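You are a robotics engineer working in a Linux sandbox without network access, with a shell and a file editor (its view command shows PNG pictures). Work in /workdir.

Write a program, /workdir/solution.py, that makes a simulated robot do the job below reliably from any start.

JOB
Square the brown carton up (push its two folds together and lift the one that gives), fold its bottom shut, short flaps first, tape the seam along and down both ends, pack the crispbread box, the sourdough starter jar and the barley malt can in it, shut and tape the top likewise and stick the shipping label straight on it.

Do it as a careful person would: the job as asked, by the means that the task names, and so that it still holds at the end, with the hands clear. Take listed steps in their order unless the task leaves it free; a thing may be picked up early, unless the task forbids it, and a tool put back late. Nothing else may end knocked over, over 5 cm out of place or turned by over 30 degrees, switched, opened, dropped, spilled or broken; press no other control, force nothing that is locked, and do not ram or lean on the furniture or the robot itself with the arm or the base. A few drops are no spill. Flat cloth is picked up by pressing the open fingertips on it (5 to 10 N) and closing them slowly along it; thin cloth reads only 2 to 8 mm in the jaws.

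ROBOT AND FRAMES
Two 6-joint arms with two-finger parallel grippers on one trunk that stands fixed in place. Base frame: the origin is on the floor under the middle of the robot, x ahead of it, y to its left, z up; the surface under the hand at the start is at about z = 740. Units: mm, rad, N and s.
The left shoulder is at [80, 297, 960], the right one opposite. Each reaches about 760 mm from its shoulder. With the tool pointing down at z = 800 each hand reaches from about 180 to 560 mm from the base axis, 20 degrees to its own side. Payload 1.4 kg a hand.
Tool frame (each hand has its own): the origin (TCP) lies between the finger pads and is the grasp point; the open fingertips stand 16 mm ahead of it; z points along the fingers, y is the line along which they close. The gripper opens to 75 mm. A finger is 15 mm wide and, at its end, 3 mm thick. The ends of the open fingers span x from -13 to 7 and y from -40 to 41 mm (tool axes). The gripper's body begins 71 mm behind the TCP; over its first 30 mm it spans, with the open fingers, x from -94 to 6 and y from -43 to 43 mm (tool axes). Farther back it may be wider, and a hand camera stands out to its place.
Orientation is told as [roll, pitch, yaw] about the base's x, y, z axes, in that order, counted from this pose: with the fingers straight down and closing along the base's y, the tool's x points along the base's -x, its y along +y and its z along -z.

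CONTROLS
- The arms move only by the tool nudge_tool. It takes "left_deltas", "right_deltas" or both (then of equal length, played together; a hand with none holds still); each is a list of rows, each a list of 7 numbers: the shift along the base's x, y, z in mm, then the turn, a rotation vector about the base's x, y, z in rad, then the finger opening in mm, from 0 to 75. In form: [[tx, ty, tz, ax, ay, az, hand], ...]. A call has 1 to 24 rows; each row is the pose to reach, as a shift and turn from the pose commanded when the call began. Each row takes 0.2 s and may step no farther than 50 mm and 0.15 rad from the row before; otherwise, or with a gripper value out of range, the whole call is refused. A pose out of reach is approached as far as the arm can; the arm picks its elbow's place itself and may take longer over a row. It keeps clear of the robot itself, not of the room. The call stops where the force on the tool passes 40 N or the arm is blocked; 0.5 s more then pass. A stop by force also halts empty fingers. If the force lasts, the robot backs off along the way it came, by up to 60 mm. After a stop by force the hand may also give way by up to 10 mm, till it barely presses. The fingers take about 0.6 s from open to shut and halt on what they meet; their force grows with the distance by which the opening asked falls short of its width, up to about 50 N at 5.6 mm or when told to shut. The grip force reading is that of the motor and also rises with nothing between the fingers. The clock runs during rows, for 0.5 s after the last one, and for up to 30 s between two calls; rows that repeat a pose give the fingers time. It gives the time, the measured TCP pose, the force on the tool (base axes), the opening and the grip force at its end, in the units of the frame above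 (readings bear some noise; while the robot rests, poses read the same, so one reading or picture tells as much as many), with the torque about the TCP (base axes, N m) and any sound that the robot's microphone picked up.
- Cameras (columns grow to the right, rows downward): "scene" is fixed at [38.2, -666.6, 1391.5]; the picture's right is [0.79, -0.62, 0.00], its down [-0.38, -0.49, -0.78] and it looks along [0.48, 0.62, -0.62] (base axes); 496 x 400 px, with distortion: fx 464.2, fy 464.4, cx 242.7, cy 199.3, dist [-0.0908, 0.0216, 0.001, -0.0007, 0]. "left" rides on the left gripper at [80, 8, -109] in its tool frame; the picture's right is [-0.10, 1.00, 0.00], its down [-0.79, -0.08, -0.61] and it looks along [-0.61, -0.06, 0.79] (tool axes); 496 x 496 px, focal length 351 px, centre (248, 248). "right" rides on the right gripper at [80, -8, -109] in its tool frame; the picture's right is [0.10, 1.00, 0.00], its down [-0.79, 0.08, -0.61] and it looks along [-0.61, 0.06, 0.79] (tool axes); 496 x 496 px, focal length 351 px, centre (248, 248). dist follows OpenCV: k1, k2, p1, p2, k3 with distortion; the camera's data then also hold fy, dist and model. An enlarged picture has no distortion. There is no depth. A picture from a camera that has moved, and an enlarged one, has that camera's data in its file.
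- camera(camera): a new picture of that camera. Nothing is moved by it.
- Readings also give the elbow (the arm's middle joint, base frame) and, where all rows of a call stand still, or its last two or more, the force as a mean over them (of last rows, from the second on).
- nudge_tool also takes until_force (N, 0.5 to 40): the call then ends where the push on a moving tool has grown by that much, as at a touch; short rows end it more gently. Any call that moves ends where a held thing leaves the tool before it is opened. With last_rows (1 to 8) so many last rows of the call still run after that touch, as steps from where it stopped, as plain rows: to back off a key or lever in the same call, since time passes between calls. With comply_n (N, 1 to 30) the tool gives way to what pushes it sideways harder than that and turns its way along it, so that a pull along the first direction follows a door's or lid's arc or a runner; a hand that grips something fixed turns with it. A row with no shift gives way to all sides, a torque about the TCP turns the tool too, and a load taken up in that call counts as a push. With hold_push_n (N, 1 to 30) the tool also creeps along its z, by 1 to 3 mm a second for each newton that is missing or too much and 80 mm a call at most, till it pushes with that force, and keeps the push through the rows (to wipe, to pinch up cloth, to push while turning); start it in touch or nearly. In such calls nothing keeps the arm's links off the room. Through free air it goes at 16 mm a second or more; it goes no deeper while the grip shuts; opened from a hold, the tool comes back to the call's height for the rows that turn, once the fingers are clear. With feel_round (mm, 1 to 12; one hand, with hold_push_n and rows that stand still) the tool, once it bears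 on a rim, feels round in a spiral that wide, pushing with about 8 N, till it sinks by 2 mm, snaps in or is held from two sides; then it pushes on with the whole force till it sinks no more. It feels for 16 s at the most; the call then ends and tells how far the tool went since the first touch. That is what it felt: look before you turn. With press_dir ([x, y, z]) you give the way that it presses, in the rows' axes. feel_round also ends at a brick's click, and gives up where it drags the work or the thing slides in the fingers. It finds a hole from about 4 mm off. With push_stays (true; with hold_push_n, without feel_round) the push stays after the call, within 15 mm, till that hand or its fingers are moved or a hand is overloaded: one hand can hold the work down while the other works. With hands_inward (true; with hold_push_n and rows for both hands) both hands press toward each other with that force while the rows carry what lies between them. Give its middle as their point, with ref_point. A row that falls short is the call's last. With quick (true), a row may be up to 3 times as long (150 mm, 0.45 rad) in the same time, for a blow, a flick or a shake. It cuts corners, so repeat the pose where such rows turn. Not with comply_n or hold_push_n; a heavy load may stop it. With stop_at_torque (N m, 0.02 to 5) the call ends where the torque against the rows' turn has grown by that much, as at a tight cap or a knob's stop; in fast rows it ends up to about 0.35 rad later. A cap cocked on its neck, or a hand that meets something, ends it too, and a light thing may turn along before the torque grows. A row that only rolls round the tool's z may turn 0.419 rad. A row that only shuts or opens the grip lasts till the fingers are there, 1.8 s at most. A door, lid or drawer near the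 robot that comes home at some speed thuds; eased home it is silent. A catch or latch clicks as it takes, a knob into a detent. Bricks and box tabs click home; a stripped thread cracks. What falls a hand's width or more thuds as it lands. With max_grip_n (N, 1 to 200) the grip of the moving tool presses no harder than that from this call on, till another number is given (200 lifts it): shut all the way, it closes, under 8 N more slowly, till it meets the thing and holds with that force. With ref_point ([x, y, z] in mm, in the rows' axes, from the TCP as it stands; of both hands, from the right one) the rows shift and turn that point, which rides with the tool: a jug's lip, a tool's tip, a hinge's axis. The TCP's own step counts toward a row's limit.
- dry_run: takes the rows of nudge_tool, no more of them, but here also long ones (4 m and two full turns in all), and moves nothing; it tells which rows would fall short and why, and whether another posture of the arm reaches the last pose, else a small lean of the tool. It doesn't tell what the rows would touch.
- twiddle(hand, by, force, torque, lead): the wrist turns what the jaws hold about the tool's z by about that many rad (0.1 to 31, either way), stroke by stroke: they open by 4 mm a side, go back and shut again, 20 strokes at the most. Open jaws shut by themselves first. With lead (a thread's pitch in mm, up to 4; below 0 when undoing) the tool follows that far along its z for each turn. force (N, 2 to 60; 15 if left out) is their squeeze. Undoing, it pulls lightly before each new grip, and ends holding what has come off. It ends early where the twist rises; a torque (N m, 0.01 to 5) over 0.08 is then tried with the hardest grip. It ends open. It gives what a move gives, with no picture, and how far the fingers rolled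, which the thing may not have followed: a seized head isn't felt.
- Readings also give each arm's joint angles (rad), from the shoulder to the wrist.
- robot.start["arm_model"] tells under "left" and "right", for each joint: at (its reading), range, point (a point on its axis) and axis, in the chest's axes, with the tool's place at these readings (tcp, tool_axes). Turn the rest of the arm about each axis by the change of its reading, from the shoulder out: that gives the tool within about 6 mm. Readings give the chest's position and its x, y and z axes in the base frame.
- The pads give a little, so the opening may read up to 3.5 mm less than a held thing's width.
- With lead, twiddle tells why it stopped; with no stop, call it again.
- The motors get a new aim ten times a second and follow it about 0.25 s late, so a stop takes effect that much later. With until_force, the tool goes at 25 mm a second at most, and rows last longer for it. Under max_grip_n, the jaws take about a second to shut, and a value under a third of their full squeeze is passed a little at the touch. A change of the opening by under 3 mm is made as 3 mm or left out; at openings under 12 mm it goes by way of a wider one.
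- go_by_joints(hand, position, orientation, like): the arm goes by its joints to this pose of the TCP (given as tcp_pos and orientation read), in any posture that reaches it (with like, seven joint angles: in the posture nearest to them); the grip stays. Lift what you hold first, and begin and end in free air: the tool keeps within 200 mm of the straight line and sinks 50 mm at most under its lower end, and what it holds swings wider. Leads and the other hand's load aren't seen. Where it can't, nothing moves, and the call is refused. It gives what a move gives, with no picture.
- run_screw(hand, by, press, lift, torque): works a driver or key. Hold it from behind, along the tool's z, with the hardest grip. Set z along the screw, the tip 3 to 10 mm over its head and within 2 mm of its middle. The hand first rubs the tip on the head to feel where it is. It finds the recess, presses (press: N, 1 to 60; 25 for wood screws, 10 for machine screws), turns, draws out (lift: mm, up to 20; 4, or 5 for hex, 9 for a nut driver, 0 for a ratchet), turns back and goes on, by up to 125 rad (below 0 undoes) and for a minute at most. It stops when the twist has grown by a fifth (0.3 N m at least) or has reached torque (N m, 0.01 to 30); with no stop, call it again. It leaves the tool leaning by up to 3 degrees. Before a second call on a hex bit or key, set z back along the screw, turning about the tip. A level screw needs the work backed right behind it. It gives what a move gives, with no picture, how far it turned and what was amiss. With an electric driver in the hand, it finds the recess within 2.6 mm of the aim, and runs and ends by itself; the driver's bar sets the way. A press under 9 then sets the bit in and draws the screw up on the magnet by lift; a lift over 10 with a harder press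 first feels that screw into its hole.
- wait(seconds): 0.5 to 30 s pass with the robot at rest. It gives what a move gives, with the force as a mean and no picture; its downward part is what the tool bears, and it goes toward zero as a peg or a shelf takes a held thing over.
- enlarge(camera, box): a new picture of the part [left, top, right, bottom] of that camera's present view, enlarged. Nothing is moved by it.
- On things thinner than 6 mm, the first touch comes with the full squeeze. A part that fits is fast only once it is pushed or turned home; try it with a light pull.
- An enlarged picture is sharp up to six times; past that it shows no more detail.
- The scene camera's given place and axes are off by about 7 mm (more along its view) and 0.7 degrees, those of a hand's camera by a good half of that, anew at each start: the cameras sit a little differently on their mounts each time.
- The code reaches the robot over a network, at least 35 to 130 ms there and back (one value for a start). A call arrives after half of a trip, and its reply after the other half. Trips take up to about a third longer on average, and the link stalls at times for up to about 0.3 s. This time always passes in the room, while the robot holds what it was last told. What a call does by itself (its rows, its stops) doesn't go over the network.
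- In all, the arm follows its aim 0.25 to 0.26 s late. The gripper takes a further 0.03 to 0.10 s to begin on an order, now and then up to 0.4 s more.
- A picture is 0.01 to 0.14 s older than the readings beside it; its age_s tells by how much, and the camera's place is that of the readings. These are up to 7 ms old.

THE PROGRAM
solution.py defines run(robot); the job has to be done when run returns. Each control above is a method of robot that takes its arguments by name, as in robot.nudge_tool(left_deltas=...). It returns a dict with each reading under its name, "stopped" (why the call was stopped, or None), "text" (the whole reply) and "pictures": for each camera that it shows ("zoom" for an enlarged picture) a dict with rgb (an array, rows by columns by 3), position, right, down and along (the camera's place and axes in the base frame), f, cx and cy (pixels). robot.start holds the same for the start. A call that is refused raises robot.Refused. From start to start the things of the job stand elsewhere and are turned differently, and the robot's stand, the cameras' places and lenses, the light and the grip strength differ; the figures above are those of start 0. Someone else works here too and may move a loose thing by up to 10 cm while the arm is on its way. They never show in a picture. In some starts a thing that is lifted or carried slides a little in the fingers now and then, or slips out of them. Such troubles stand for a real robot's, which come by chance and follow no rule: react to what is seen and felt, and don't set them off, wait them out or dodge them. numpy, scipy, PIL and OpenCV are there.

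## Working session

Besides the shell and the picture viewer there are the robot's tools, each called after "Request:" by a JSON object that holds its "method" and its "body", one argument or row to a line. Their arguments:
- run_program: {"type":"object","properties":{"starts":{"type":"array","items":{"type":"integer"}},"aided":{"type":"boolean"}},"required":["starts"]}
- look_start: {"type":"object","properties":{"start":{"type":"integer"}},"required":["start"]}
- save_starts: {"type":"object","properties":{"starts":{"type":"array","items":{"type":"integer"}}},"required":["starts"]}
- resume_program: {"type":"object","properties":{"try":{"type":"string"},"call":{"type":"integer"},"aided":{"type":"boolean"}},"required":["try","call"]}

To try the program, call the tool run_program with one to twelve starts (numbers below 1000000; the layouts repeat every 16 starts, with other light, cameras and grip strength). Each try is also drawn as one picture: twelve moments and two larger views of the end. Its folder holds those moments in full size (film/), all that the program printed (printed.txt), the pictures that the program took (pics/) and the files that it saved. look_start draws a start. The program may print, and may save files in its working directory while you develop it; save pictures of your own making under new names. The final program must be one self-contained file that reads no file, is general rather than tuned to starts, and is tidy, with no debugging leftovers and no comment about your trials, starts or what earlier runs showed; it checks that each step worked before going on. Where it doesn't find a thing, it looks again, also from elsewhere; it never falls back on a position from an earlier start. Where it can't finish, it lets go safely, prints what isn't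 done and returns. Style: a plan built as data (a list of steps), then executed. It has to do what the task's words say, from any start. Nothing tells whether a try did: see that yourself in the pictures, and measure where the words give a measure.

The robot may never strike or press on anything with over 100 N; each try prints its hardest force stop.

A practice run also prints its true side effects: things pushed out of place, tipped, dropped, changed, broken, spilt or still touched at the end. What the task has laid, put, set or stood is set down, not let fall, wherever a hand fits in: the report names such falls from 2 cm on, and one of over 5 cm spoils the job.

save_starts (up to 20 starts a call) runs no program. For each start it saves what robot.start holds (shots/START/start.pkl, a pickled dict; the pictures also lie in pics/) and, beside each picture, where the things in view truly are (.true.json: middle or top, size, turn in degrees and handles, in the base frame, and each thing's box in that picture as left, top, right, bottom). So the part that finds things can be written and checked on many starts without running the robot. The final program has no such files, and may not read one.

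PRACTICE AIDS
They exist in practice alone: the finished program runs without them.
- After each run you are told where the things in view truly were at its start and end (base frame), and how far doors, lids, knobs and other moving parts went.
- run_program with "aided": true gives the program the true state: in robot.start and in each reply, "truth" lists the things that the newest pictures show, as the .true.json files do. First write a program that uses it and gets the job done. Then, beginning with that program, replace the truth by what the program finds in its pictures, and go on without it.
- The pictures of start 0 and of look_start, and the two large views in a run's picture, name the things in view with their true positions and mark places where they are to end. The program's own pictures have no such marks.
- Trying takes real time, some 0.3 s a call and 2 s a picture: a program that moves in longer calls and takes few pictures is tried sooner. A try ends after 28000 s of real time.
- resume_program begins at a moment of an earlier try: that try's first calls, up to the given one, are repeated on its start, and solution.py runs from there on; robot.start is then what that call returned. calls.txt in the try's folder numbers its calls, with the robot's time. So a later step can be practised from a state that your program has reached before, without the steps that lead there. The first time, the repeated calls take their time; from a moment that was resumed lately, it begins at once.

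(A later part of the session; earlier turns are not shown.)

```bash
cd /workdir; cat src/70*.py src/75*.py
```

```text
# ---------------------------------------------------------------- squaring the carton up

HALF_OPEN = 15.0


def leaning(hand, point, yaw, side, lean=8):
    """Tool axes that lean forward as far as it takes to reach a point with the fingertips."""
    while lean < 45 and joints_for(hand, placed(point, down(yaw, lean, side)))[1] < 0.25:
        lean += 4
    return down(yaw, lean, side)


def lies_ready(carton, site):
    return abs(wrap(carton.pose.yaw + 90)) < 7 and norm((carton.pose.p - site)[:2]) < 18


def flat_shift(carton, site):
    """Stages in which two fingertips take the flat carton by opposite edges toward the site, and its track."""
    askew = wrap(carton.pose.yaw + 90)
    if abs(askew) <= 45:
        across, angle = -185 * X, -askew
    else:
        across = max((125.6 * Y, -125.6 * Y, 185 * X, -185 * X), key=lambda v: (carton.pose.R @ unit(v))[1])
        slant = wrap(bearing(carton.pose.R @ across) - 90)
        angle = float(np.clip(math.copysign(36, askew) - askew, -54 - slant, 54 - slant))
    toward_robot = np.cross(Z, unit(across)) * np.clip(carton.pose.p[0] - 440, 0, 38)
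    there = Pose(level(site, carton.pose.p[2]), carton.pose.R)
    poses = [carton.pose, carton.pose.toward(there, 0.5), there] + [there.turned(Z, angle * k / 4) for k in range(1, 5)]

    def stage(pose, out, height, force, pace):
        ways = {}
        for hand, s in SIDE.items():
            inward = -s * pose.R @ unit(across)
            point = level(pose(s * across + toward_robot) - (2.5 + out) * inward, TABLE + 2 + height)
            R = leaning(hand, point, 0.6 * wrap(bearing(pose.R @ across) - 90), -12 * s)
            ways[hand] = Way(placed(point, R), 0, force * inward, pace=pace)
        return ways

    return [stage(poses[0], 14, 50, 0, 30), stage(poses[0], 14, 12, 0, 15), stage(poses[0], 12, 0, 0, 5),
            *[stage(pose, 0, 0, 5, 5 if pose is poses[0] else 9) for pose in poses],
            stage(poses[-1], 10, 2, 0, 5), stage(poses[-1], 16, 60, 0, 15)], [carton.moved(pose) for pose in poses]


def approach(bench, plan, name='carton', leeway=35.0):
    """Brings the hands to the first stage of a plan made for a thing, and makes sure that it is still there."""
    for _ in range(4):
        thing = bench.things[name]
        stages = plan(thing)
        if any(Router(bench.arms, []).clearance(hand, joints_for(hand, way.pose)[0], gap=way.gap) < -8
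               for stage in stages for hand, way in stage.items()):
            raise Trouble(f'the {name} is too near the robot')
        bench.go(stages[0])
        shift, angle = bench.look(thing, [hand for hand in bench.free if hand in stages[0]]).pose.gap_to(thing.pose)
        if shift + 100 * angle > leeway:
            break
        if shift + 100 * angle < 12:
            return plan(bench.things[name])
    raise Trouble(f'the {name} does not stay put')


def lay_ready(bench):
    """Slides the flat carton to the site, with a fold toward each hand."""
    for _ in range(6):
        if bench.inspect().fold > HALF_OPEN or lies_ready(bench.carton, bench.flat_site):
            return
        stages = approach(bench, lambda carton: flat_shift(carton, bench.flat_site)[0])
        bench.arms.run(*stages[:2])
        bench.arms.settle(*HANDS)
        bench.arms.run(*stages[2:])
        bench.put(flat_shift(bench.carton, bench.flat_site)[1][-1])
    raise Trouble('the flat carton does not come round')


HOOK_GAP = 40.0
LOWER_TIP, UPPER_TIP = TIP - HOOK_GAP / 2 * Y, TIP + HOOK_GAP / 2 * Y


def squaring(carton, height=9.5):
    """Stages: the left fingertips stop one fold, the right ones push the other at that height, lift it and bend it over."""
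    along, middle = heading(carton.pose.yaw), level(carton.sheared(0).pose.p, TABLE)
    axes = {'left': down(carton.pose.yaw + 90, 8, -30), 'right': down(carton.pose.yaw + 90, 8, 30)}

    def stop(out, above, force=0.0, pace=5):
        push = force * along - (1.5 * Z if force else 0)
        return Way(placed(middle - (186 + out) * along + above * Z, axes['left']), 0, push, pace=pace)

    def prise(out, above, force=0.0, pace=4, rest=0):
        point = middle + (185 + out) * along + (height + above) * Z
        return Way(placed(point, axes['right'], LOWER_TIP), HOOK_GAP, -force * along, LOWER_TIP, pace, rest)

    def bend(fold, push=0.0, seat=0.0, above=0.0, pace=6, rest=0):
        wall = cos(fold) * along + sin(fold) * Z
        point = middle + 38 * along + WIDE * wall + (CARD + 2 + above) * Z
        return Way(placed(point, axes['right'], LOWER_TIP), HOOK_GAP, -push * along - seat * wall, LOWER_TIP, pace, rest)

    stages = [{'left': stop(10, 50), 'right': prise(16, 40)}, {'left': stop(8, 14, pace=15), 'right': prise(14, 10, pace=15)},
              {'left': stop(7, 7), 'right': prise(10, 0, rest=1)}, {'left': stop(2, 2), 'right': prise(3, 0)},
              {'left': stop(0, 2, 6), 'right': prise(0, 0, 6, rest=2)},
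              {'left': stop(0, 2, 22), 'right': prise(0, 0, 22, rest=1)},
              {'left': stop(0, 2, 22), 'right': prise(-4, 25, 22, 3)},
              {'left': stop(0, 2, 18), 'right': prise(-11, 48, 18, 4, rest=1)}]
    if carton.fold > HALF_OPEN:
        stages = [{'left': stop(10, 50), 'right': bend(carton.fold, above=45)},
                  {'left': stop(7, 7), 'right': bend(carton.fold, above=10)}, {'left': stop(2, 2), 'right': bend(carton.fold)}]
    stages += [{'left': stop(0, 2, push + seat * cos(fold)), 'right': bend(fold, push, seat)} for fold, push, seat in
               ((35, 6, 7), (48, 5, 6), (60, 4.5, 6), (75, 4, 6), (90, 4, 6), (102, 4, 7)) if fold > carton.fold]
    stages += [{'left': stop(25, 20, pace=10)}, {'left': stop(70, 90, pace=30)}, {'left': stop(90, 170, pace=30)}]
    stages += [{'right': bend(fold, 5.5, 7, rest=3 * (fold > 135))} for fold in (114, 126, 137)]
    stages += [{'right': bend(fold, 0.5, 3, pace=5)} for fold in (125, 112, 100, 88)]
    stages += [{'right': bend(87, above=above, pace=pace)} for above, pace in ((10, 4), (50, 20))]
    return stages


def prise_open(bench):
    """Pushes the folds together till the right one comes up, and gives the stages that follow."""
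    arms, height = bench.arms, 9.5

    def span():
        return norm(arms.tip('left') - arms.pose('right')(LOWER_TIP))

    for _ in range(5):
        stages = approach(bench, lambda carton: squaring(carton, height))
        arms.run(*stages[1:3])
        arms.settle('right')
        arms.run(*stages[3:5])
        if span() < 362:
            height -= 2
        else:
            arms.run(stages[5])
            pushed = span()
            arms.run(*stages[6:8])
            if span() < pushed - 2:
                return stages[8:]
            height += 1.5
        arms.run(*stages[4:2:-1], stages[1])
    raise Trouble('the carton does not open')


def is_square(carton):
    return abs(carton.fold - 90) < 15


def square_up(bench):
    if bench.carton.standing:
        return
    if not is_square(bench.carton):
        bench.arms.run(*(approach(bench, squaring)[1:] if bench.carton.fold > HALF_OPEN else prise_open(bench)))
        bench.inspect(bench.carton.sheared(85).doubting(fold=15))
    if not is_square(bench.carton):
        raise Trouble('the carton is not square')


# ---------------------------------------------------------------- turning it over and round

SEAM = 32.0


def squeezing(half, point, line, lean, squeeze=0.0, weight=0.0, out=0.0, pace=12, rest=0):
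    """The stage that has closed fingertips on two walls, `half` to either side of a point on the bearing `line`."""
    return {hand: Way(placed(point + s * (half + out) * heading(line), down(line - 90, lean, -35 * s)), 0,
                      -s * squeeze * heading(line) - weight * Z, TIP, pace, rest) for hand, s in SIDE.items()}


def leftward(direction):
    """The bearing of a line, taken toward the robot's left."""
    return 90 + wrap(bearing(direction) - 90, 180)


def hold_on(carton):
    """The bearing of the line on which two fingertips take the carton, and half its width there."""
    axis, width = (X, LONG) if abs(carton.pose.R[2, 2]) > 0.7 else (Z, WIDE)
    return leftward(carton.pose.R @ axis), width / 2 + CARD


def tumbling(carton, goal):
    """Stages that tip the carton over away from the robot till it stands, and the carton after each quarter turn.

    Closed fingertips press two walls near the end that is to come up, and the carton swings between them.
    """
    (across, half), quarters = hold_on(carton), 1 + carton.standing
    stage, depth = functools.partial(squeezing, half), (LONG + WIDE) / 2 + 2 * CARD - half
    turned = [carton.posed(Pose(goal, carton.pose.turned(heading(across), 90 * k).turned(Z, 90 - across).R))
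              for k in range(quarters, 0, -1)]
    offset = math.copysign(38 if depth < half else 45, turned[0].pose.R[2, 1]) * Y
    start, end = carton.pose(offset), turned[0].pose(offset)
    pivot = level(end - depth * X, TABLE)
    high = TABLE + norm(end - pivot) + 22

    def arc(tilt):
        return pivot + turn(Y, -tilt) @ (end - pivot)

    stages = [stage(start + 15 * Z, across, 42, out=32), stage(start, across, 42, out=12), stage(start, across, 42, 5, pace=4)]
    if carton.standing:
        stages += [stage(level(start, high), across, 42, 5), stage(level(arc(25), high), 90, 42, 5)]
    else:
        stages += [stage(start + 50 * Z, across, 30, 5.5), stage(level(start, high + 6), across, 8, 5.5, pace=8, rest=8)]
    stages += [stage(level(arc(25), high), 90, -6, squeeze, pace=8) for squeeze in (5, 3.5)]
    stages += [stage(arc(tilt) + tilt / 4 * Z, 90, -6, 4.5, 1.5 * (tilt == 0), pace=6) for tilt in (25, 16, 8, 0)]
    return stages + [stage(end, 90, -6, out=8, pace=4), stage(end + 5 * Z, 90, -6, out=35)], turned


def tumble(bench, end_up):
    """Tips the carton over in the air and sets it down with that end up."""
    def is_over():
        return bench.carton.standing and bench.carton.upper_end == end_up

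    if not is_over():
        bring_round(bench)
        goal = level(vec(max(455.0, bench.edge + (100 if hold_on(bench.carton)[1] > 100 else 135)), 0), TABLE)
        stages = approach(bench, lambda carton: tumbling(carton, goal)[0])
        landed, *bench.landings = *tumbling(bench.carton, goal)[1], bench.carton
        bench.arms.run(*stages[1:])
        bench.inspect(landed.doubting(fold=5))
    if not is_over():
        raise Trouble('the carton has not gone over')
    bench.landings = []


def sliding(carton, goal, lean):
    """Stages in which closed fingertips take the carton by two walls and slide it to the goal pose."""
    def stage(pose, squeeze=0.0, out=0.0, above=0.0, pace=9):
        line, half = hold_on(carton.moved(pose))
        return squeezing(half, pose.p + (15 * carton.standing + above) * Z, line, lean, squeeze, 0, out, pace)

    return [stage(carton.pose, out=32, above=15), stage(carton.pose, out=12), stage(carton.pose, 6, pace=4),
            *[stage(carton.pose.toward(goal, share), 6) for share in (0.25, 0.5, 0.75, 1)],
            stage(goal, out=8, pace=4), stage(goal, out=35, above=5)]


def swivelling(carton, goal, hand, wall, shift, yaw, lean):
    """Stages in which a hand takes a standing long flap by its edge and slides the carton to the goal pose."""
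    hinge = carton.hinge(carton.upper_end, wall)
    grip = Pose(hinge((0, shift, FLAP - 12)), down(bearing(hinge.R[:, 1]) + yaw, lean))
    poses = [carton.pose.toward(goal, share) * carton.pose.inv() * grip for share in (0.25, 0.5, 0.75, 1)]
    ways = [Way(backed_off(grip), 50), Way(grip, 50, pace=12, rest=1), Way(grip, 0, rest=5)]
    ways += [Way(pose.shifted(2 * Z), 0, pace=12) for pose in poses]
    return [{hand: way} for way in ways + [Way(poses[-1], 0, rest=1), Way(poses[-1], 50, rest=4), Way(backed_off(poses[-1]), 50)]]


def site_for(bench, seam):
    """The carton's pose at the site; lying, it has an end toward the robot."""
    carton, seam = bench.carton, seam * bench.carton.standing
    R = turn(Z, wrap(seam + 90 - hold_on(carton)[0], 180)) @ carton.pose.R
    return Pose(level(bench.site + 40 * cos(seam) * Y, carton.pose.p[2]), R)


def at_site(bench, seam=SEAM):
    goal, exact = site_for(bench, seam), bench.carton.standing and seam == SEAM
    shift = (bench.carton.pose.p - goal.p) * (1, 1 if bench.carton.standing else 0.25, 0)
    return norm(shift) < (25 if exact else 35) and bench.carton.pose.gap_to(goal)[1] < (0.11 if exact else 0.22)


def bring_round(bench, seam=SEAM):
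    """Brings the carton to the site, with its long walls on the bearing `seam`, unless it is there."""
    for _ in range(4):
        if at_site(bench, seam):
            return
        carton, goal = bench.carton, site_for(bench, seam)
        can_pinch = carton.standing and carton.upper_flaps[LONG_WALLS].max() < 20
        if can_pinch and max(abs(hold_on(carton)[0] - 90), seam) > 50:
            hand, *hold = max(itertools.product(HANDS, LONG_WALLS, (-70, -35, 0, 35, 70), (0, 180), (15, 28, 42)), key=lambda choice: min(
                40.0, bench.ease(swivelling(carton, goal, *choice), ['carton'])) - 0.03 * abs(choice[2]))
            bench.go({OTHER[hand]: HOME[OTHER[hand]]})
            stages = approach(bench, lambda seen: swivelling(seen, goal, hand, *hold))
        else:
            lean = max((30, 20, 42, 10), key=lambda slant: min(25.0, bench.ease(sliding(carton, goal, slant), ['carton'])))
            stages = approach(bench, lambda seen: sliding(seen, goal, lean))
        bench.arms.run(*stages[1:])
        bench.inspect(bench.carton.moved(goal).doubting(fold=5))
    raise Trouble('the carton does not come round')


# ---------------------------------------------------------------- folding the flaps

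# How far a flap is folded in, how far from its hinge it is pushed, and how hard.
LONG_FOLD = ((3, 66, 3), (15, 65, 5.5), (30, 63, 6), (45, 60, 6.5), (60, 56, 7.5), (75, 52, 9), (91, 50, 13))
SHORT_FOLD = ((10, 58, 3), (30, 57, 4), (50, 56, 4.5), (70, 55, 5), (90, 55, 5.5), (107, 55, 5.5))
PINCHED = 10.0


def on_flap(hinge, R, fold, radius, force=0.0, out=0.0, gap=0, local=TIP, pace=8, rest=0):
    """The Way that has a fingertip on the outside of a flap, or `out` from it."""
    outward = vec(-cos(fold), 0, sin(fold))
    point = hinge(radius * vec(sin(fold), 0, cos(fold)) + (CARD / 2 + 3 + out) * outward)
    return Way(placed(point, R, local), gap, -force * hinge.R @ outward, local, pace, rest)


def pinching(carton, wall, yaw):
    """Ways in which one finger folds a short flap in, the jaws press it back against its wall, and they leave it."""
    hinge = carton.hinge(carton.upper_end, wall)
    yaw += wrap(bearing(hinge.R[:, 1]) - yaw, 180)
    hinge, R = hinge.shifted(-25 * heading(yaw)), down(yaw, 10)
    inner = np.sign(R[:, 1] @ hinge.R[:, 0]) * Y

    def way(fold, radius=55, force=0.0, gap=62, lean=10, **more):
        return on_flap(hinge, down(yaw, lean), fold, radius, force, gap=gap, local=TIP + (gap / 2 + 1.5) * inner, **more)

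    folding = [way(0, 100, out=20, lean=20), way(0, 60, out=12, pace=15)] + [way(*station) for station in SHORT_FOLD]
    pressing = [way(124, force=5, gap=58), way(140, force=3.5, gap=48), way(155, force=2, gap=38), way(167, gap=26),
                Way(placed(hinge((3.5, 0, -52)), R), 16, pace=8)]
    leaving = [way(167, gap=26, rest=2), way(155, gap=38), way(140, gap=50), way(124), way(100), way(90, out=90, lean=20, pace=25)]
    return folding, pressing, leaving


def together(**ways):
    """Stages out of a list of Ways for each hand."""
    return [dict(zip(ways, stage)) for stage in zip(*ways.values())]


def crease(bench, pinches):
    """Hands that have folded short flaps in press them right back, so that they stay down."""
    arms = bench.arms
    arms.run(*together(**{hand: pressing for hand, (_, pressing, _) in pinches.items()}))
    arms.grip(pinches, 0, PINCHED)
    gaps = [arms.opening(hand) for hand in pinches]
    arms.run(*together(**{hand: leaving for hand, (_, _, leaving) in pinches.items()}))
    if max(abs(gap - PINCHED) for gap in gaps) > 4:
        raise Trouble('the fingers have not pinched the short flap against its wall')


def fold_short_flaps(bench):
    def pinches(carton):
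        return {hand: pinching(carton, carton.facing(s * Y), 0) for hand, s in SIDE.items()}

    bring_round(bench, 90)
    bench.arms.run(*approach(bench, lambda carton: together(**{hand: ways[0] for hand, ways in pinches(carton).items()}))[1:])
    crease(bench, pinches(bench.carton))
    bench.inspect(bench.carton.with_flaps(SHORT_WALLS, CREASED).doubting(fold=5))


def long_wall(carton, hand):
    """The long wall on the hand's own side."""
    return carton.facing(SIDE[hand] * heading(SEAM + 90))


def on_long_flap(carton, hand, fold, radius, force=0.0, side=None, lean=None, **more):
    """The Way that has a closed fingertip on the long flap of the hand's own side."""
    hinge = carton.hinge(carton.upper_end, long_wall(carton, hand))
    side = np.interp(fold, (45, 90), (8, 25)) if side is None else side
    R = down(SEAM, lean or {'left': 27, 'right': 42}[hand], -SIDE[hand] * side)
    return on_flap(hinge.shifted(-25 * heading(SEAM)), R, fold, radius, force, **more)


def long_folding(carton, hand):
    """Ways that fold that flap down from where it stands."""
    start = carton.upper_flaps[long_wall(carton, hand)]
    start *= start > 12
    return [on_long_flap(carton, hand, start, 75, out=25), on_long_flap(carton, hand, start, 66, out=8, pace=12),
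            *[on_long_flap(carton, hand, fold, radius, force * min(1.0, (fold - start) / (start + 1)))
              for fold, radius, force in LONG_FOLD if fold > start]]


def feels_down(bench, hand, fold):
    """Whether the fingertip is where it would be on its long flap, folded that far at least."""
    carton = bench.carton
    inward, _, up = carton.hinge(carton.upper_end, long_wall(carton, hand)).inv()(bench.arms.tip(hand))
    return 30 < math.hypot(inward, up) < FLAP and fold < math.degrees(math.atan2(inward, up + 5)) + 10 < 108


def check_down(bench, hand, fold=78):
    if not feels_down(bench, hand, fold):
        raise Trouble(f'the {hand} long flap does not go down')


def bracing(pin, pushes):
    """Ways in which a fingertip that pins the carton down also takes up most of the other hand's pushes."""
    return [Way(pin.pose, pin.gap, pin.force - 0.8 * level(push.force, 0), pin.at) for push in pushes]


def fold_second_long_flap(bench, hand):
    """The other fingertip keeps its flap and the carton down while this hand folds; then both leave."""
    arms, carton, other = bench.arms, bench.carton, OTHER[hand]
    pushes, pin = long_folding(carton, hand), on_long_flap(carton, other, 91, 48, 24, lean=30)
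    arms.run(*together(**{hand: pushes, other: bracing(pin, pushes)})[1:])
    check_down(bench, hand)
    arms.run(*[{each: on_long_flap(carton, each, fold, radius, force, 25, 30, out=out) for each in HANDS}
               for fold, radius, force, out in ((88, 50, 6, 0), (70, 50, 3, 0), (55, 52, 0, 0), (45, 55, 0, 10), (35, 65, 0, 40))])
    loose = [(carton.upper_end, wall) for wall in LONG_WALLS]
    if bench.inspect(carton.with_flaps(LONG_WALLS, SPRUNG).doubting(3, loose)).upper_flaps[LONG_WALLS].min() < 35:
        raise Trouble('the long flaps do not stay folded')


def fold_long_flaps(bench):
    """One after the other; for the first, the other fingertip backs the carton low on its own flap."""
    bring_round(bench)
    standing = [hand for hand in HANDS if bench.carton.upper_flaps[long_wall(bench.carton, hand)] < 35]
    if not standing:
        return
    first, second = OTHER[standing[0]], standing[0]

    def stages(carton):
        pushes = long_folding(carton, first)
        stops = [on_long_flap(carton, second, 0, 75, 0, 33, out=25), on_long_flap(carton, second, 0, 30, 0, 33, out=8, pace=12)]
        stops += [on_long_flap(carton, second, 2, 30, norm(push.force[:2]), 33) for push in pushes[2:]]
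        return together(**{first: pushes, second: stops})

    bench.arms.run(*approach(bench, stages)[1:], {second: on_long_flap(bench.carton, second, 0, 35, 0, 33, out=12)})
    check_down(bench, first)
    fold_second_long_flap(bench, second)


def on_far_flap(carton, fold, radius=55, force=0.0, lean=26, **more):
    """The Way that has a left fingertip on the far short flap, left of where the right long flap lands."""
    hinge = carton.hinge(TOP, carton.facing(heading(SEAM))).shifted(15 * heading(SEAM + 90))
    return on_flap(hinge, down(SEAM - 90, lean, 8), fold, radius, force, gap=70, local=TIP - 36.5 * Y, **more)


def fold_top_flaps(bench):
    """The goods leave room to crease only the near short flap; the left hand keeps the far one down for the long flap."""
    arms = bench.arms

    def near(carton):
        return pinching(carton, carton.facing(-heading(SEAM)), SEAM + 90)

    def folding(carton):
        far = [on_far_flap(carton, 0, 100, lean=35, out=20), on_far_flap(carton, 0, 60, out=12, pace=15)]
        return together(right=near(carton)[0], left=far + [on_far_flap(carton, *station) for station in SHORT_FOLD])

    if bench.carton.upper_flaps[LONG_WALLS].max() > 20:
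        fold_long_flaps(bench)
        return
    bring_round(bench)
    arms.run(*approach(bench, folding)[1:])
    pin = on_far_flap(bench.carton, 100, 55, 24)
    arms.run({'left': pin})
    crease(bench, {'right': near(bench.carton)})
    carton = bench.put(bench.carton.with_flaps(SHORT_WALLS, CREASED))
    ways = long_folding(carton, 'right')
    bench.go({'right': ways[0]})
    arms.run(*together(right=ways, left=bracing(pin, ways))[1:-2])
    for push in [on_long_flap(carton, 'right', 60, 56, force) for force in (10, 13)]:
        if not feels_down(bench, 'right', 57):
            arms.run(*together(right=[push], left=bracing(pin, [push])))
    check_down(bench, 'right', 55)
    arms.run({'left': Way(pin.pose)}, {'left': Way(pin.pose.shifted(60 * heading(SEAM + 20) + 75 * Z), pace=15)})
    arms.run(*together(right=ways[-2:]))
    check_down(bench, 'right')
    bench.go({'left': long_folding(bench.put(carton.with_flaps(long_wall(carton, 'right'), 90)), 'left')[0]})
    fold_second_long_flap(bench, 'left')
```

```bash
cd /workdir; cat src/80*.py src/85*.py src/87*.py src/90*.py
```

```text
# ---------------------------------------------------------------- the tape gun

GUN_GRIP = {'right': Pose((-105, HANDLE_Y, 2), tool_axes(vec(sin(35), 0, -cos(35)), -X)),
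            'left': Pose((-50, HANDLE_Y, 0), tool_axes(vec(sin(10), 0, cos(10)), X))}
HANDOVER = placed(vec(420, -140, 1110), turn(Y, 45) @ turn(X, 90), vec(-75, HANDLE_Y, 0))


def hand_over(bench, giver):
    """The other hand takes the gun by its handle from the opposite side."""
    arms, taker = bench.arms, OTHER[giver]
    bench.go({giver: HANDOVER * bench.held[giver].pose.inv()}, pace=25)
    bench.go({taker: Way(backed_off(HANDOVER * GUN_GRIP[taker], 70), 60)})
    gun = bench.look_in_hand(giver, HANDS)
    grip = arms.pose(giver) * gun.pose * GUN_GRIP[taker]
    arms.run({taker: Way(backed_off(grip, 35), pace=15)}, {taker: Way(grip, pace=10, rest=1)})
    arms.settle(taker)
    arms.grip([taker], 0, GUN.width)
    if not bench.grips(taker, GUN):
        raise Trouble('the fingers have missed the tape gun')
    bench.hold(taker, gun, arms.pose(taker).inv() * arms.pose(giver) * gun.pose)
    bench.release(giver)
    arms.run({hand: Way(arms.aim(hand)) for hand in HANDS})
    arms.grip([giver], 60)
    arms.run({giver: Way(backed_off(arms.aim(giver), 70), pace=15)})


def pick_gun(bench):
    bench.go({'left': HOME['left']})
    take(bench, 'right', bench.things[GUN.name], GUN_GRIP['right'], 60)
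    bench.lift('right', 25)
    bench.look_in_hand('right', ['right'])


def put_gun_back(bench):
    def astray():
        shift, angle = bench.things[GUN.name].pose.gap_to(home)
        return shift > 25 or angle > 0.25

    if 'left' in bench.held:
        hand_over(bench, 'left')
        bench.go({'left': HOME['left']})
    home = bench.homes[GUN.name]
    if not bench.held and astray():
        pick_gun(bench)
    if bench.held:
        bench.go({'right': home.shifted(30 * Z) * bench.held['right'].pose.inv()}, pace=25)
        bench.go({'right': home.shifted(30 * Z) * bench.look_in_hand('right', ['right']).pose.inv()})
        set_down(bench, 'right', home, 60)
        bench.look(bench.things[GUN.name], ['right'])
    if astray():
        raise Trouble('the tape gun is not back in its place')


def fetch_gun(bench):
    """The right hand picks the gun up and gives it to the left one, once the carton stands ready."""
    if not at_site(bench):
        put_gun_back(bench)
        bring_round(bench)
    if not bench.held:
        pick_gun(bench)
    if 'right' in bench.held:
        hand_over(bench, 'right')


# The roller's middle is that far from the lid's middle when it is on an end wall, and that high when it is on the lid.
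ON_END, ON_LID, TAIL = LONG / 2 + CARD + 12, 12.0, 46.0
GUN_TILT = ((-100, -20, 60, 100, ON_END, ON_END + 45), (-84, -96, -115, -127, -135, -122))


class Stroke:
    """Runs the gun's roller up the far end, along the seam and down the near end, in the lid's axes.

    The arm gives so much that a hard-pressed roller would shoot round the edges, so it eases off there.
    """

    def __init__(self, bench):
        self.arms, self.lid, self.gun = bench.arms, bench.carton.lid(), bench.held['left'].pose
        self.torn = False

    def way(self, along, height, forward=0.0, downward=0.0, pace=8):
        R = self.lid.R @ turn(Y, -np.interp(along, *GUN_TILT)) @ turn(X, -90)
        return Way(placed(self.lid((along, 0, height)), R, ROLLER) * self.gun.inv(), None,
                   self.lid.R @ vec(forward, 0, -downward), self.gun(ROLLER), pace)

    def roll(self, *stations):
        """Takes the roller through the stations and tells how far along and how high it then is."""
        self.arms.run(*[{'left': self.way(*station)} for station in stations])
        return self.lid.inv()((self.arms.pose('left') * self.gun)(ROLLER))[::2]

    def begin(self):
        along, _ = self.roll((-ON_END - 14, -TAIL, 0, 0, 15), (-ON_END - 3, -TAIL, 0, 0, 4), (-ON_END, -TAIL, 5.5))
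        if abs(along + ON_END) > 20:
            raise Trouble('the roller does not find the far end')
        self.lid = self.lid * Pose((along + ON_END) * X)
        self.roll((-ON_END, -10, 5.5), (-ON_END - 2, -8), (-ON_END - 2, 8), (12 - ON_END, ON_LID + 9), (-101, ON_LID + 4, 0, 0, 4))
        if 'rip' not in self.arms.heard:
            raise Trouble('the tape does not take on the far end')
        self.roll((-101, ON_LID, 0, 7), (-60, ON_LID, 0.8, 7), (-28, ON_LID, 0.8, 7))

    def finish(self):
        self.roll((103, ON_LID, 0.8, 5.5))
        for beyond in range(3, 25, 3):
            along, height = self.roll((ON_END + beyond, -14, 0, 0, 4))
            if along > ON_END:
                break
        else:
            raise Trouble('the roller does not come over the near edge')
        self.roll((ON_END + 4, min(height, -17), 0, 0, 4), (ON_END, min(height, -17), -5.5), (ON_END, -TAIL, -5.5))
        self.torn = 'snap' in self.arms.heard
        self.roll((ON_END + 15, -TAIL), (ON_END + 40, 0, 0, 0, 15), (ON_END + 45, 75, 0, 0, 15))


def straddling(carton, height, gap, force=0.0, pace=5):
    """The Way that has the right hand's open fingertips on both long flaps."""
    lid = carton.lid()
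    return {'right': Way(placed(lid((66, 0, height + 2)), down(lid.yaw + 180, 40)), gap, -force * Z, pace=pace)}


def pinning(carton, height, force=0.0, pace=10):
    """The Way that has the right hand's closed fingertips on the lid, beside the tape."""
    lid = carton.lid()
    return {'right': Way(placed(lid((-5, 58, height + 2)), down(lid.yaw + 158, 20, 40)), 0, -force * Z, pace=pace)}


def tape(bench):
    """The right hand keeps the flaps shut, and later the carton still, while the left one lays the tape."""
    arms = bench.arms
    approach(bench, lambda carton: [{**straddling(carton, 75, 66), 'left': Stroke(bench).way(-ON_END - 25, 50)}])
    bench.look_in_hand('left', ['right'])
    carton, stroke = bench.carton, Stroke(bench)
    arms.run(*[straddling(carton, *station) for station in ((42, 66, 0, 12), (25, 62, 8), (8, 54, 14), (0, 50, 22))])
    if arms.tip('right')[2] > carton.lid().p[2] + 12:
        raise Trouble('the flaps do not shut')
    bench.put(carton.with_flaps(range(4), 90))
    arms.heard = ''
    stroke.begin()
    arms.run(straddling(carton, 0, 50), straddling(carton, 40, 50, pace=15))
    bench.go({'right': Way(HOME['right'], 0)})
    stroke.roll(*[(along, ON_LID, 0.8, 7) for along in (20, 60, 92)])
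    bench.go(pinning(carton, 40))
    arms.run(pinning(carton, 6), pinning(carton, 0, 18, 4))
    stroke.finish()
    arms.run(pinning(carton, 0), pinning(carton, 40))
    bench.go({'right': HOME['right']})
    if stroke.torn:
        raise Trouble('the tape has torn on the way')


def check_tape(bench):
    """The flaps stay shut, and tape shows all along the seam and down the near end."""
    carton = bench.inspect()
    strip = [(along, 1) for along in range(-100, 101, 10)] + [(LONG / 2 + CARD, -drop) for drop in (15, 25, 35)]
    spots = carton.lid()(np.array([[(along, across, height) for across in (-12, -6, 6, 12)] for along, height in strip]))
    shades = [np.nan_to_num(bench.eyes.shade([view], spots, 'orange')).mean(1) for view in bench.sights]
    if carton.upper_flaps.min() < 80 or np.sum(np.max(shades, 0) < 0.5) > 2:
        raise Trouble('the seam is not taped from end to end')


# ---------------------------------------------------------------- packing

ASIDE = mirrored(270, 280, 1000, -50, 15, 0)
OVER_FLAPS = 190.0


def best_taken(bench, hand, thing, grip):
    """Of the turns that leave the thing looking the same, the one that suits the grip best."""
    twins = [thing.moved(thing.pose.turned(Z, angle)) for angle in range(0, 360, thing.period or 15)]
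    return max(twins, key=lambda twin: min(30.0, grip_ease(bench, hand, twin, grip))
               - 0.02 * abs(wrap(twin.pose.yaw - bearing(twin.pose.p - FOOT[hand]))))


def handy_spot(bench, hand, good, grip):
    """A free spot near the good where it is easy to take with that grip."""
    others = bench.blocks([good.name])[1:]

    def merit(spot):
        stood = good.moved(lying(*spot, bearing(spot - FOOT[hand])))
        room = min(off_block(stood.pose(good.balls[:, :3]), good.balls[:, 3], *part) for part in others)
        return min(room - 15, grip_ease(bench, hand, stood, grip), 25.0) - 0.03 * norm(spot - good.pose.p)

    return max((vec(x, y, TABLE - good.low[2]) for x in np.arange(bench.edge + 65, 580, 30)
                for y in np.arange(bench.ends[0] + 25, bench.ends[1] - 20, 30) if y * SIDE[hand] > 150), key=merit)


def shows_in_carton(bench, good):
    """Whether the good's colour shows through the carton's mouth in one of the last views."""
    mouth = bench.carton.floor()(np.array([(x, y, 168) for x in range(-104, 105, 4) for y in range(-68, 69, 4)]))
    return max(np.nansum(bench.eyes.shade([view], mouth, good.shapes[0][0]) > 0.6) for view in bench.sights) > 8


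def pack(bench, good, hand, lean, entry, place, shift=0.0, tilt=0.0):
    """Lowers a good between the flaps at `entry` (x, y, yaw on the carton's floor) and brings it to `place` (x, y).

    Tilted, it gets nearer to a long wall than the fingers could bring it upright.
    """
    arms, other = bench.arms, OTHER[hand]
    if good.name in bench.packed:
        return
    bring_round(bench)
    bench.go({other: Way(ASIDE[other], 75)})
    grip = Pose((shift, 0, bench.things[good.name].high[2] - 16), down(0, lean))
    for moves_left in (2, 1, 0):
        good = best_taken(bench, hand, bench.things[good.name], grip)
        if not moves_left or good.upright and grip_ease(bench, hand, good, grip) > 0:
            break
        move_aside(bench, good, handy_spot(bench, hand, good, grip))
    take(bench, hand, good, grip)
    bench.lift(hand, 30)

    def over(carton, height, slant=0.0):
        foot = carton.floor() * lying(*entry[:2], height + good.high[0] * sin(slant), entry[2])
        return {hand: Way(foot * Pose(R=turn(Y, -slant)) * Pose(-good.low[2] * Z) * bench.held[hand].pose.inv(), pace=10)}

    approach(bench, lambda carton: [{**over(carton, OVER_FLAPS, 14), other: Way(ASIDE[other])}])
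    floor, ways_in = bench.carton.floor(), [over(bench.carton, *station) for station in ((OVER_FLAPS, 14), (115,), (50,))]
    arms.run(*ways_in)
    if arms.miss(hand) > 20:
        raise Trouble(f'the {good.name} does not go in')
    goal = floor * lying(*place, -good.low[2], entry[2])
    edge = floor((place[0], place[1] - np.sign(tilt) * good.high[1], 0))
    set_down(bench, hand, goal.turned(floor.R[:, 0], tilt, edge), good.width + 8, 60 * Z)
    bench.packed.add(bench.things.pop(good.name).name)
    arms.run(*ways_in[1::-1])


# ---------------------------------------------------------------- the label

LABEL = Thing('shipping label', FEEDER.shapes[1:], (-57, -38, 0), (57, 38, 1), 180)
HANGING_LABEL = Load(balls=[(x, 0, z, 26) for x in (-20, 20) for z in (30, 60, 90)])
# Where the fingertips go, along the label and above it, as they lay it down from its far end on.
LAYING = ((-24, 85), (-26, 55), (-32, 40), (-38, 25), (-41, 15), (-42, 8))


def at_label(pose, swing, along, height, gap=None, tilt=18, roll=0, pace=7):
    """The Way that has the left hand's jaws over and under the near end of a label with that pose."""
    R = pose.R @ turn(Y, tilt) @ turn(X, roll) @ tool_axes(heading(swing), Y)
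    return {'left': Way(placed(pose((along, 0, height)), R), gap, pace=pace)}


def take_label(bench):
    """Pinches the end that stands out from the feeder and peels the label off."""
    def pinch(feeder, roll, swing, tilt):
        stations = ((-80, 55, 40), (-76, tilt / 6, 40), (-42, tilt / 6, 40), (-36, 25, 0), (-22, 100, 0))
        return [at_label(feeder.pose, swing, *station, tilt, roll, 10) for station in stations]

    def plan(feeder):
        slants = itertools.product((0, -12), (0, -15, -30), (14, 18, 10, 22, 26, 30, 36))
        return max((pinch(feeder, *slant) for slant in slants), key=lambda stages: min(15, bench.ease(stages, [feeder.name])))

    arms = bench.arms
    bring_round(bench)
    bench.go({'right': HOME['right']})
    stages = approach(bench, plan, FEEDER.name, math.inf)
    arms.run(*stages[1:3])
    arms.heard = ''
    arms.grip(['left'], 0)
    pinched = LABEL.moved(arms.aim('left').inv() * bench.things[FEEDER.name].pose)
    arms.run(*stages[3:])
    if 'snap' not in arms.heard and arms.opening('left') < 0.2:
        raise Trouble('the fingers have missed the label')
    bench.held['left'], arms.load['left'] = pinched, HANGING_LABEL


def label_spot(carton):
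    """Lengthwise on the left long flap."""
    return carton.lid() * lying(0, -33, 0, 180)


def label_miss(bench, hands):
    """The pose of the label on the lid in the axes of its spot, or None where it is not seen."""
    label = LABEL.moved(label_spot(bench.carton))
    found = bench.measure(label, bench.views(label, hands))
    return found and label.pose.inv() * found.pose


def on_label(pose, hand, along, across, height, force=0.0):
    """The Way that has closed fingertips on the label."""
    R, low = (down(pose.yaw + 88, 45, -20), 7) if hand == 'right' else (down(pose.yaw - 20, 15), 2)
    return {hand: Way(placed(pose((along, across, height + low)), R), 0, -force * Z, pace=9, rest=2 * (force > 0))}


def lay_label(bench):
    """Lays the label on lightly, so that it can still be put right, and presses its far end before letting go."""
    arms = bench.arms
    if 'left' not in bench.held:
        return
    swing = math.degrees(math.asin(bench.held['left'].pose.R[2, 1]))
    approach(bench, lambda carton: [at_label(label_spot(carton), swing, -24, 110)], leeway=math.inf)
    aim = spot = label_spot(bench.carton)
    for tries_left in (2, 1, 0):
        arms.run(*[at_label(aim, swing, *station) for station in LAYING])
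        miss = label_miss(bench, ['left'])
        if not tries_left or miss is None or norm(miss.p) < 8 and abs(miss.yaw) < 3:
            break
        arms.run(*[at_label(aim, swing, *station) for station in LAYING[::-1]])
        aim = aim * miss.inv()
    bench.go(on_label(spot, 'right', 42, -8, 35))
    arms.run(on_label(spot, 'right', 42, -8, 5), on_label(spot, 'right', 42, -8, 0, 6))
    bench.release('left')
    arms.grip(['left'], 14)
    arms.run(at_label(aim, swing, -62, 11), at_label(aim, swing, -76, 13))
    arms.run(on_label(spot, 'right', 42, -8, 5), on_label(spot, 'right', 42, -8, 35))


def press_label(bench):
    """Dabs the label down all over; a rubbing fingertip would drag the carton along."""
    bench.inspect()
    miss = label_miss(bench, HANDS)
    if miss is None:
        raise Trouble('the label is not on the carton')
    bench.go({'right': HOME['right']})
    approach(bench, lambda carton: [on_label(label_spot(carton) * miss, 'left', 50, 0, 35)])
    pose = label_spot(bench.carton) * miss
    dabs = [(way * along, across) for way, across in ((-1, 0), (1, 25), (-1, -25)) for along in range(-48, 49, 16)]
    bench.arms.run(*[on_label(pose, 'left', *dab, *press) for dab in dabs for press in ((8,), (0, 8), (8,))])
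    bench.inspect()
    miss = label_miss(bench, HANDS)
    if miss is None or abs(miss.yaw) > 6:
        raise Trouble('the label is not straight on the carton')


# ---------------------------------------------------------------- the plan

# A step that fails is tried again, beginning `back` steps before it.
Step = collections.namedtuple('Step', 'name action arguments back', defaults=({}, 0))
TRIES = 4


def taping(end):
    return [Step(f'fetch the tape gun for the {end}', fetch_gun),
            Step(f'tape the {end}', tape, back=1),
            Step(f'put the tape gun back after the {end}', put_gun_back),
            Step(f'check the tape on the {end}', check_tape, back=3)]


def clear_hands(bench):
    bench.go(HOME)


PLAN = [
    Step('find the things', survey),
    Step('clear a place for the carton', clear_place),
    Step('lay the carton ready', lay_ready),
    Step('square the carton up', square_up, back=1),
    Step('stand the carton bottom up', tumble, dict(end_up=BOTTOM), back=1),
    Step('fold the short bottom flaps', fold_short_flaps),
    Step('fold the long bottom flaps', fold_long_flaps),
    *taping('bottom'),
    Step('stand the carton upright', tumble, dict(end_up=TOP)),
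    Step('pack the jar', pack, dict(good=JAR, hand='right', lean=42, entry=(69, 5, 0), place=(80, 45), tilt=12)),
    Step('pack the can', pack, dict(good=CAN, hand='right', lean=37, entry=(69, -24, 0), place=(56, -20))),
    Step('pack the crispbread', pack, dict(good=CRISPBREAD, hand='left', lean=16, shift=-33, entry=(-18, 0, -90), place=(-4, 0))),
    Step('fold the top flaps', fold_top_flaps),
    *taping('top'),
    Step('take the label', take_label),
    Step('lay the label on the carton', lay_label),
    Step('press the label down', press_label),
    Step('clear the hands', clear_hands),
]


def recover(bench):
    """After a mishap: frees the hands, and finds out where the carton is and what has slipped from the fingers."""
    arms = bench.arms
    for hand, thing in list(bench.held.items()):
        if thing.weight and not bench.grips(hand, thing):
            bench.release(hand)
            bench.lost.add(thing.name)
    arms.ease_off()
    for hand, thing in list(bench.held.items()):
        if thing.name in [good.name for good in GOODS]:
            carry_to(bench, hand, bench.homes[thing.name])
    if bench.ends is not None:
        bench.inspect()
    for name in sorted(bench.lost):
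        if name != GUN.name and shows_in_carton(bench, RESTINGS[name][0]):
            bench.packed.add(name)
        elif not bench.retrieve(name):
            raise Trouble(f'the {name} is not to be seen')
        bench.lost.remove(name)


def carry_out(bench, plan, mishaps):
    """Works through the plan, and gives the steps that are not done."""
    number, failures, upset = 0, collections.Counter(), False
    while number < len(plan):
        step = plan[number]
        try:
            if upset:
                recover(bench)
            upset = False
            step.action(bench, **step.arguments)
            number += 1
        except mishaps as mishap:
            print(f'Could not {step.name}: {mishap}.')
            failures[number] += 1
            if failures[number] == TRIES:
                break
            number, upset = number - step.back * (not upset), True
    return plan[number:]


def run(robot):
    bench, mishaps = Bench(robot), (Trouble, robot.Refused, ValueError)
    left = carry_out(bench, PLAN, mishaps)
    if left:
        can_tidy = GUN.name in bench.homes and LABEL.name not in [thing.name for thing in bench.held.values()]
        for action in (recover, *[put_gun_back] * can_tidy, clear_hands):
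            with contextlib.suppress(*mishaps):
                action(bench)
        print('Not done:', '; '.join(step.name for step in left))
    else:
        print('The carton is packed, taped and labelled.')
```

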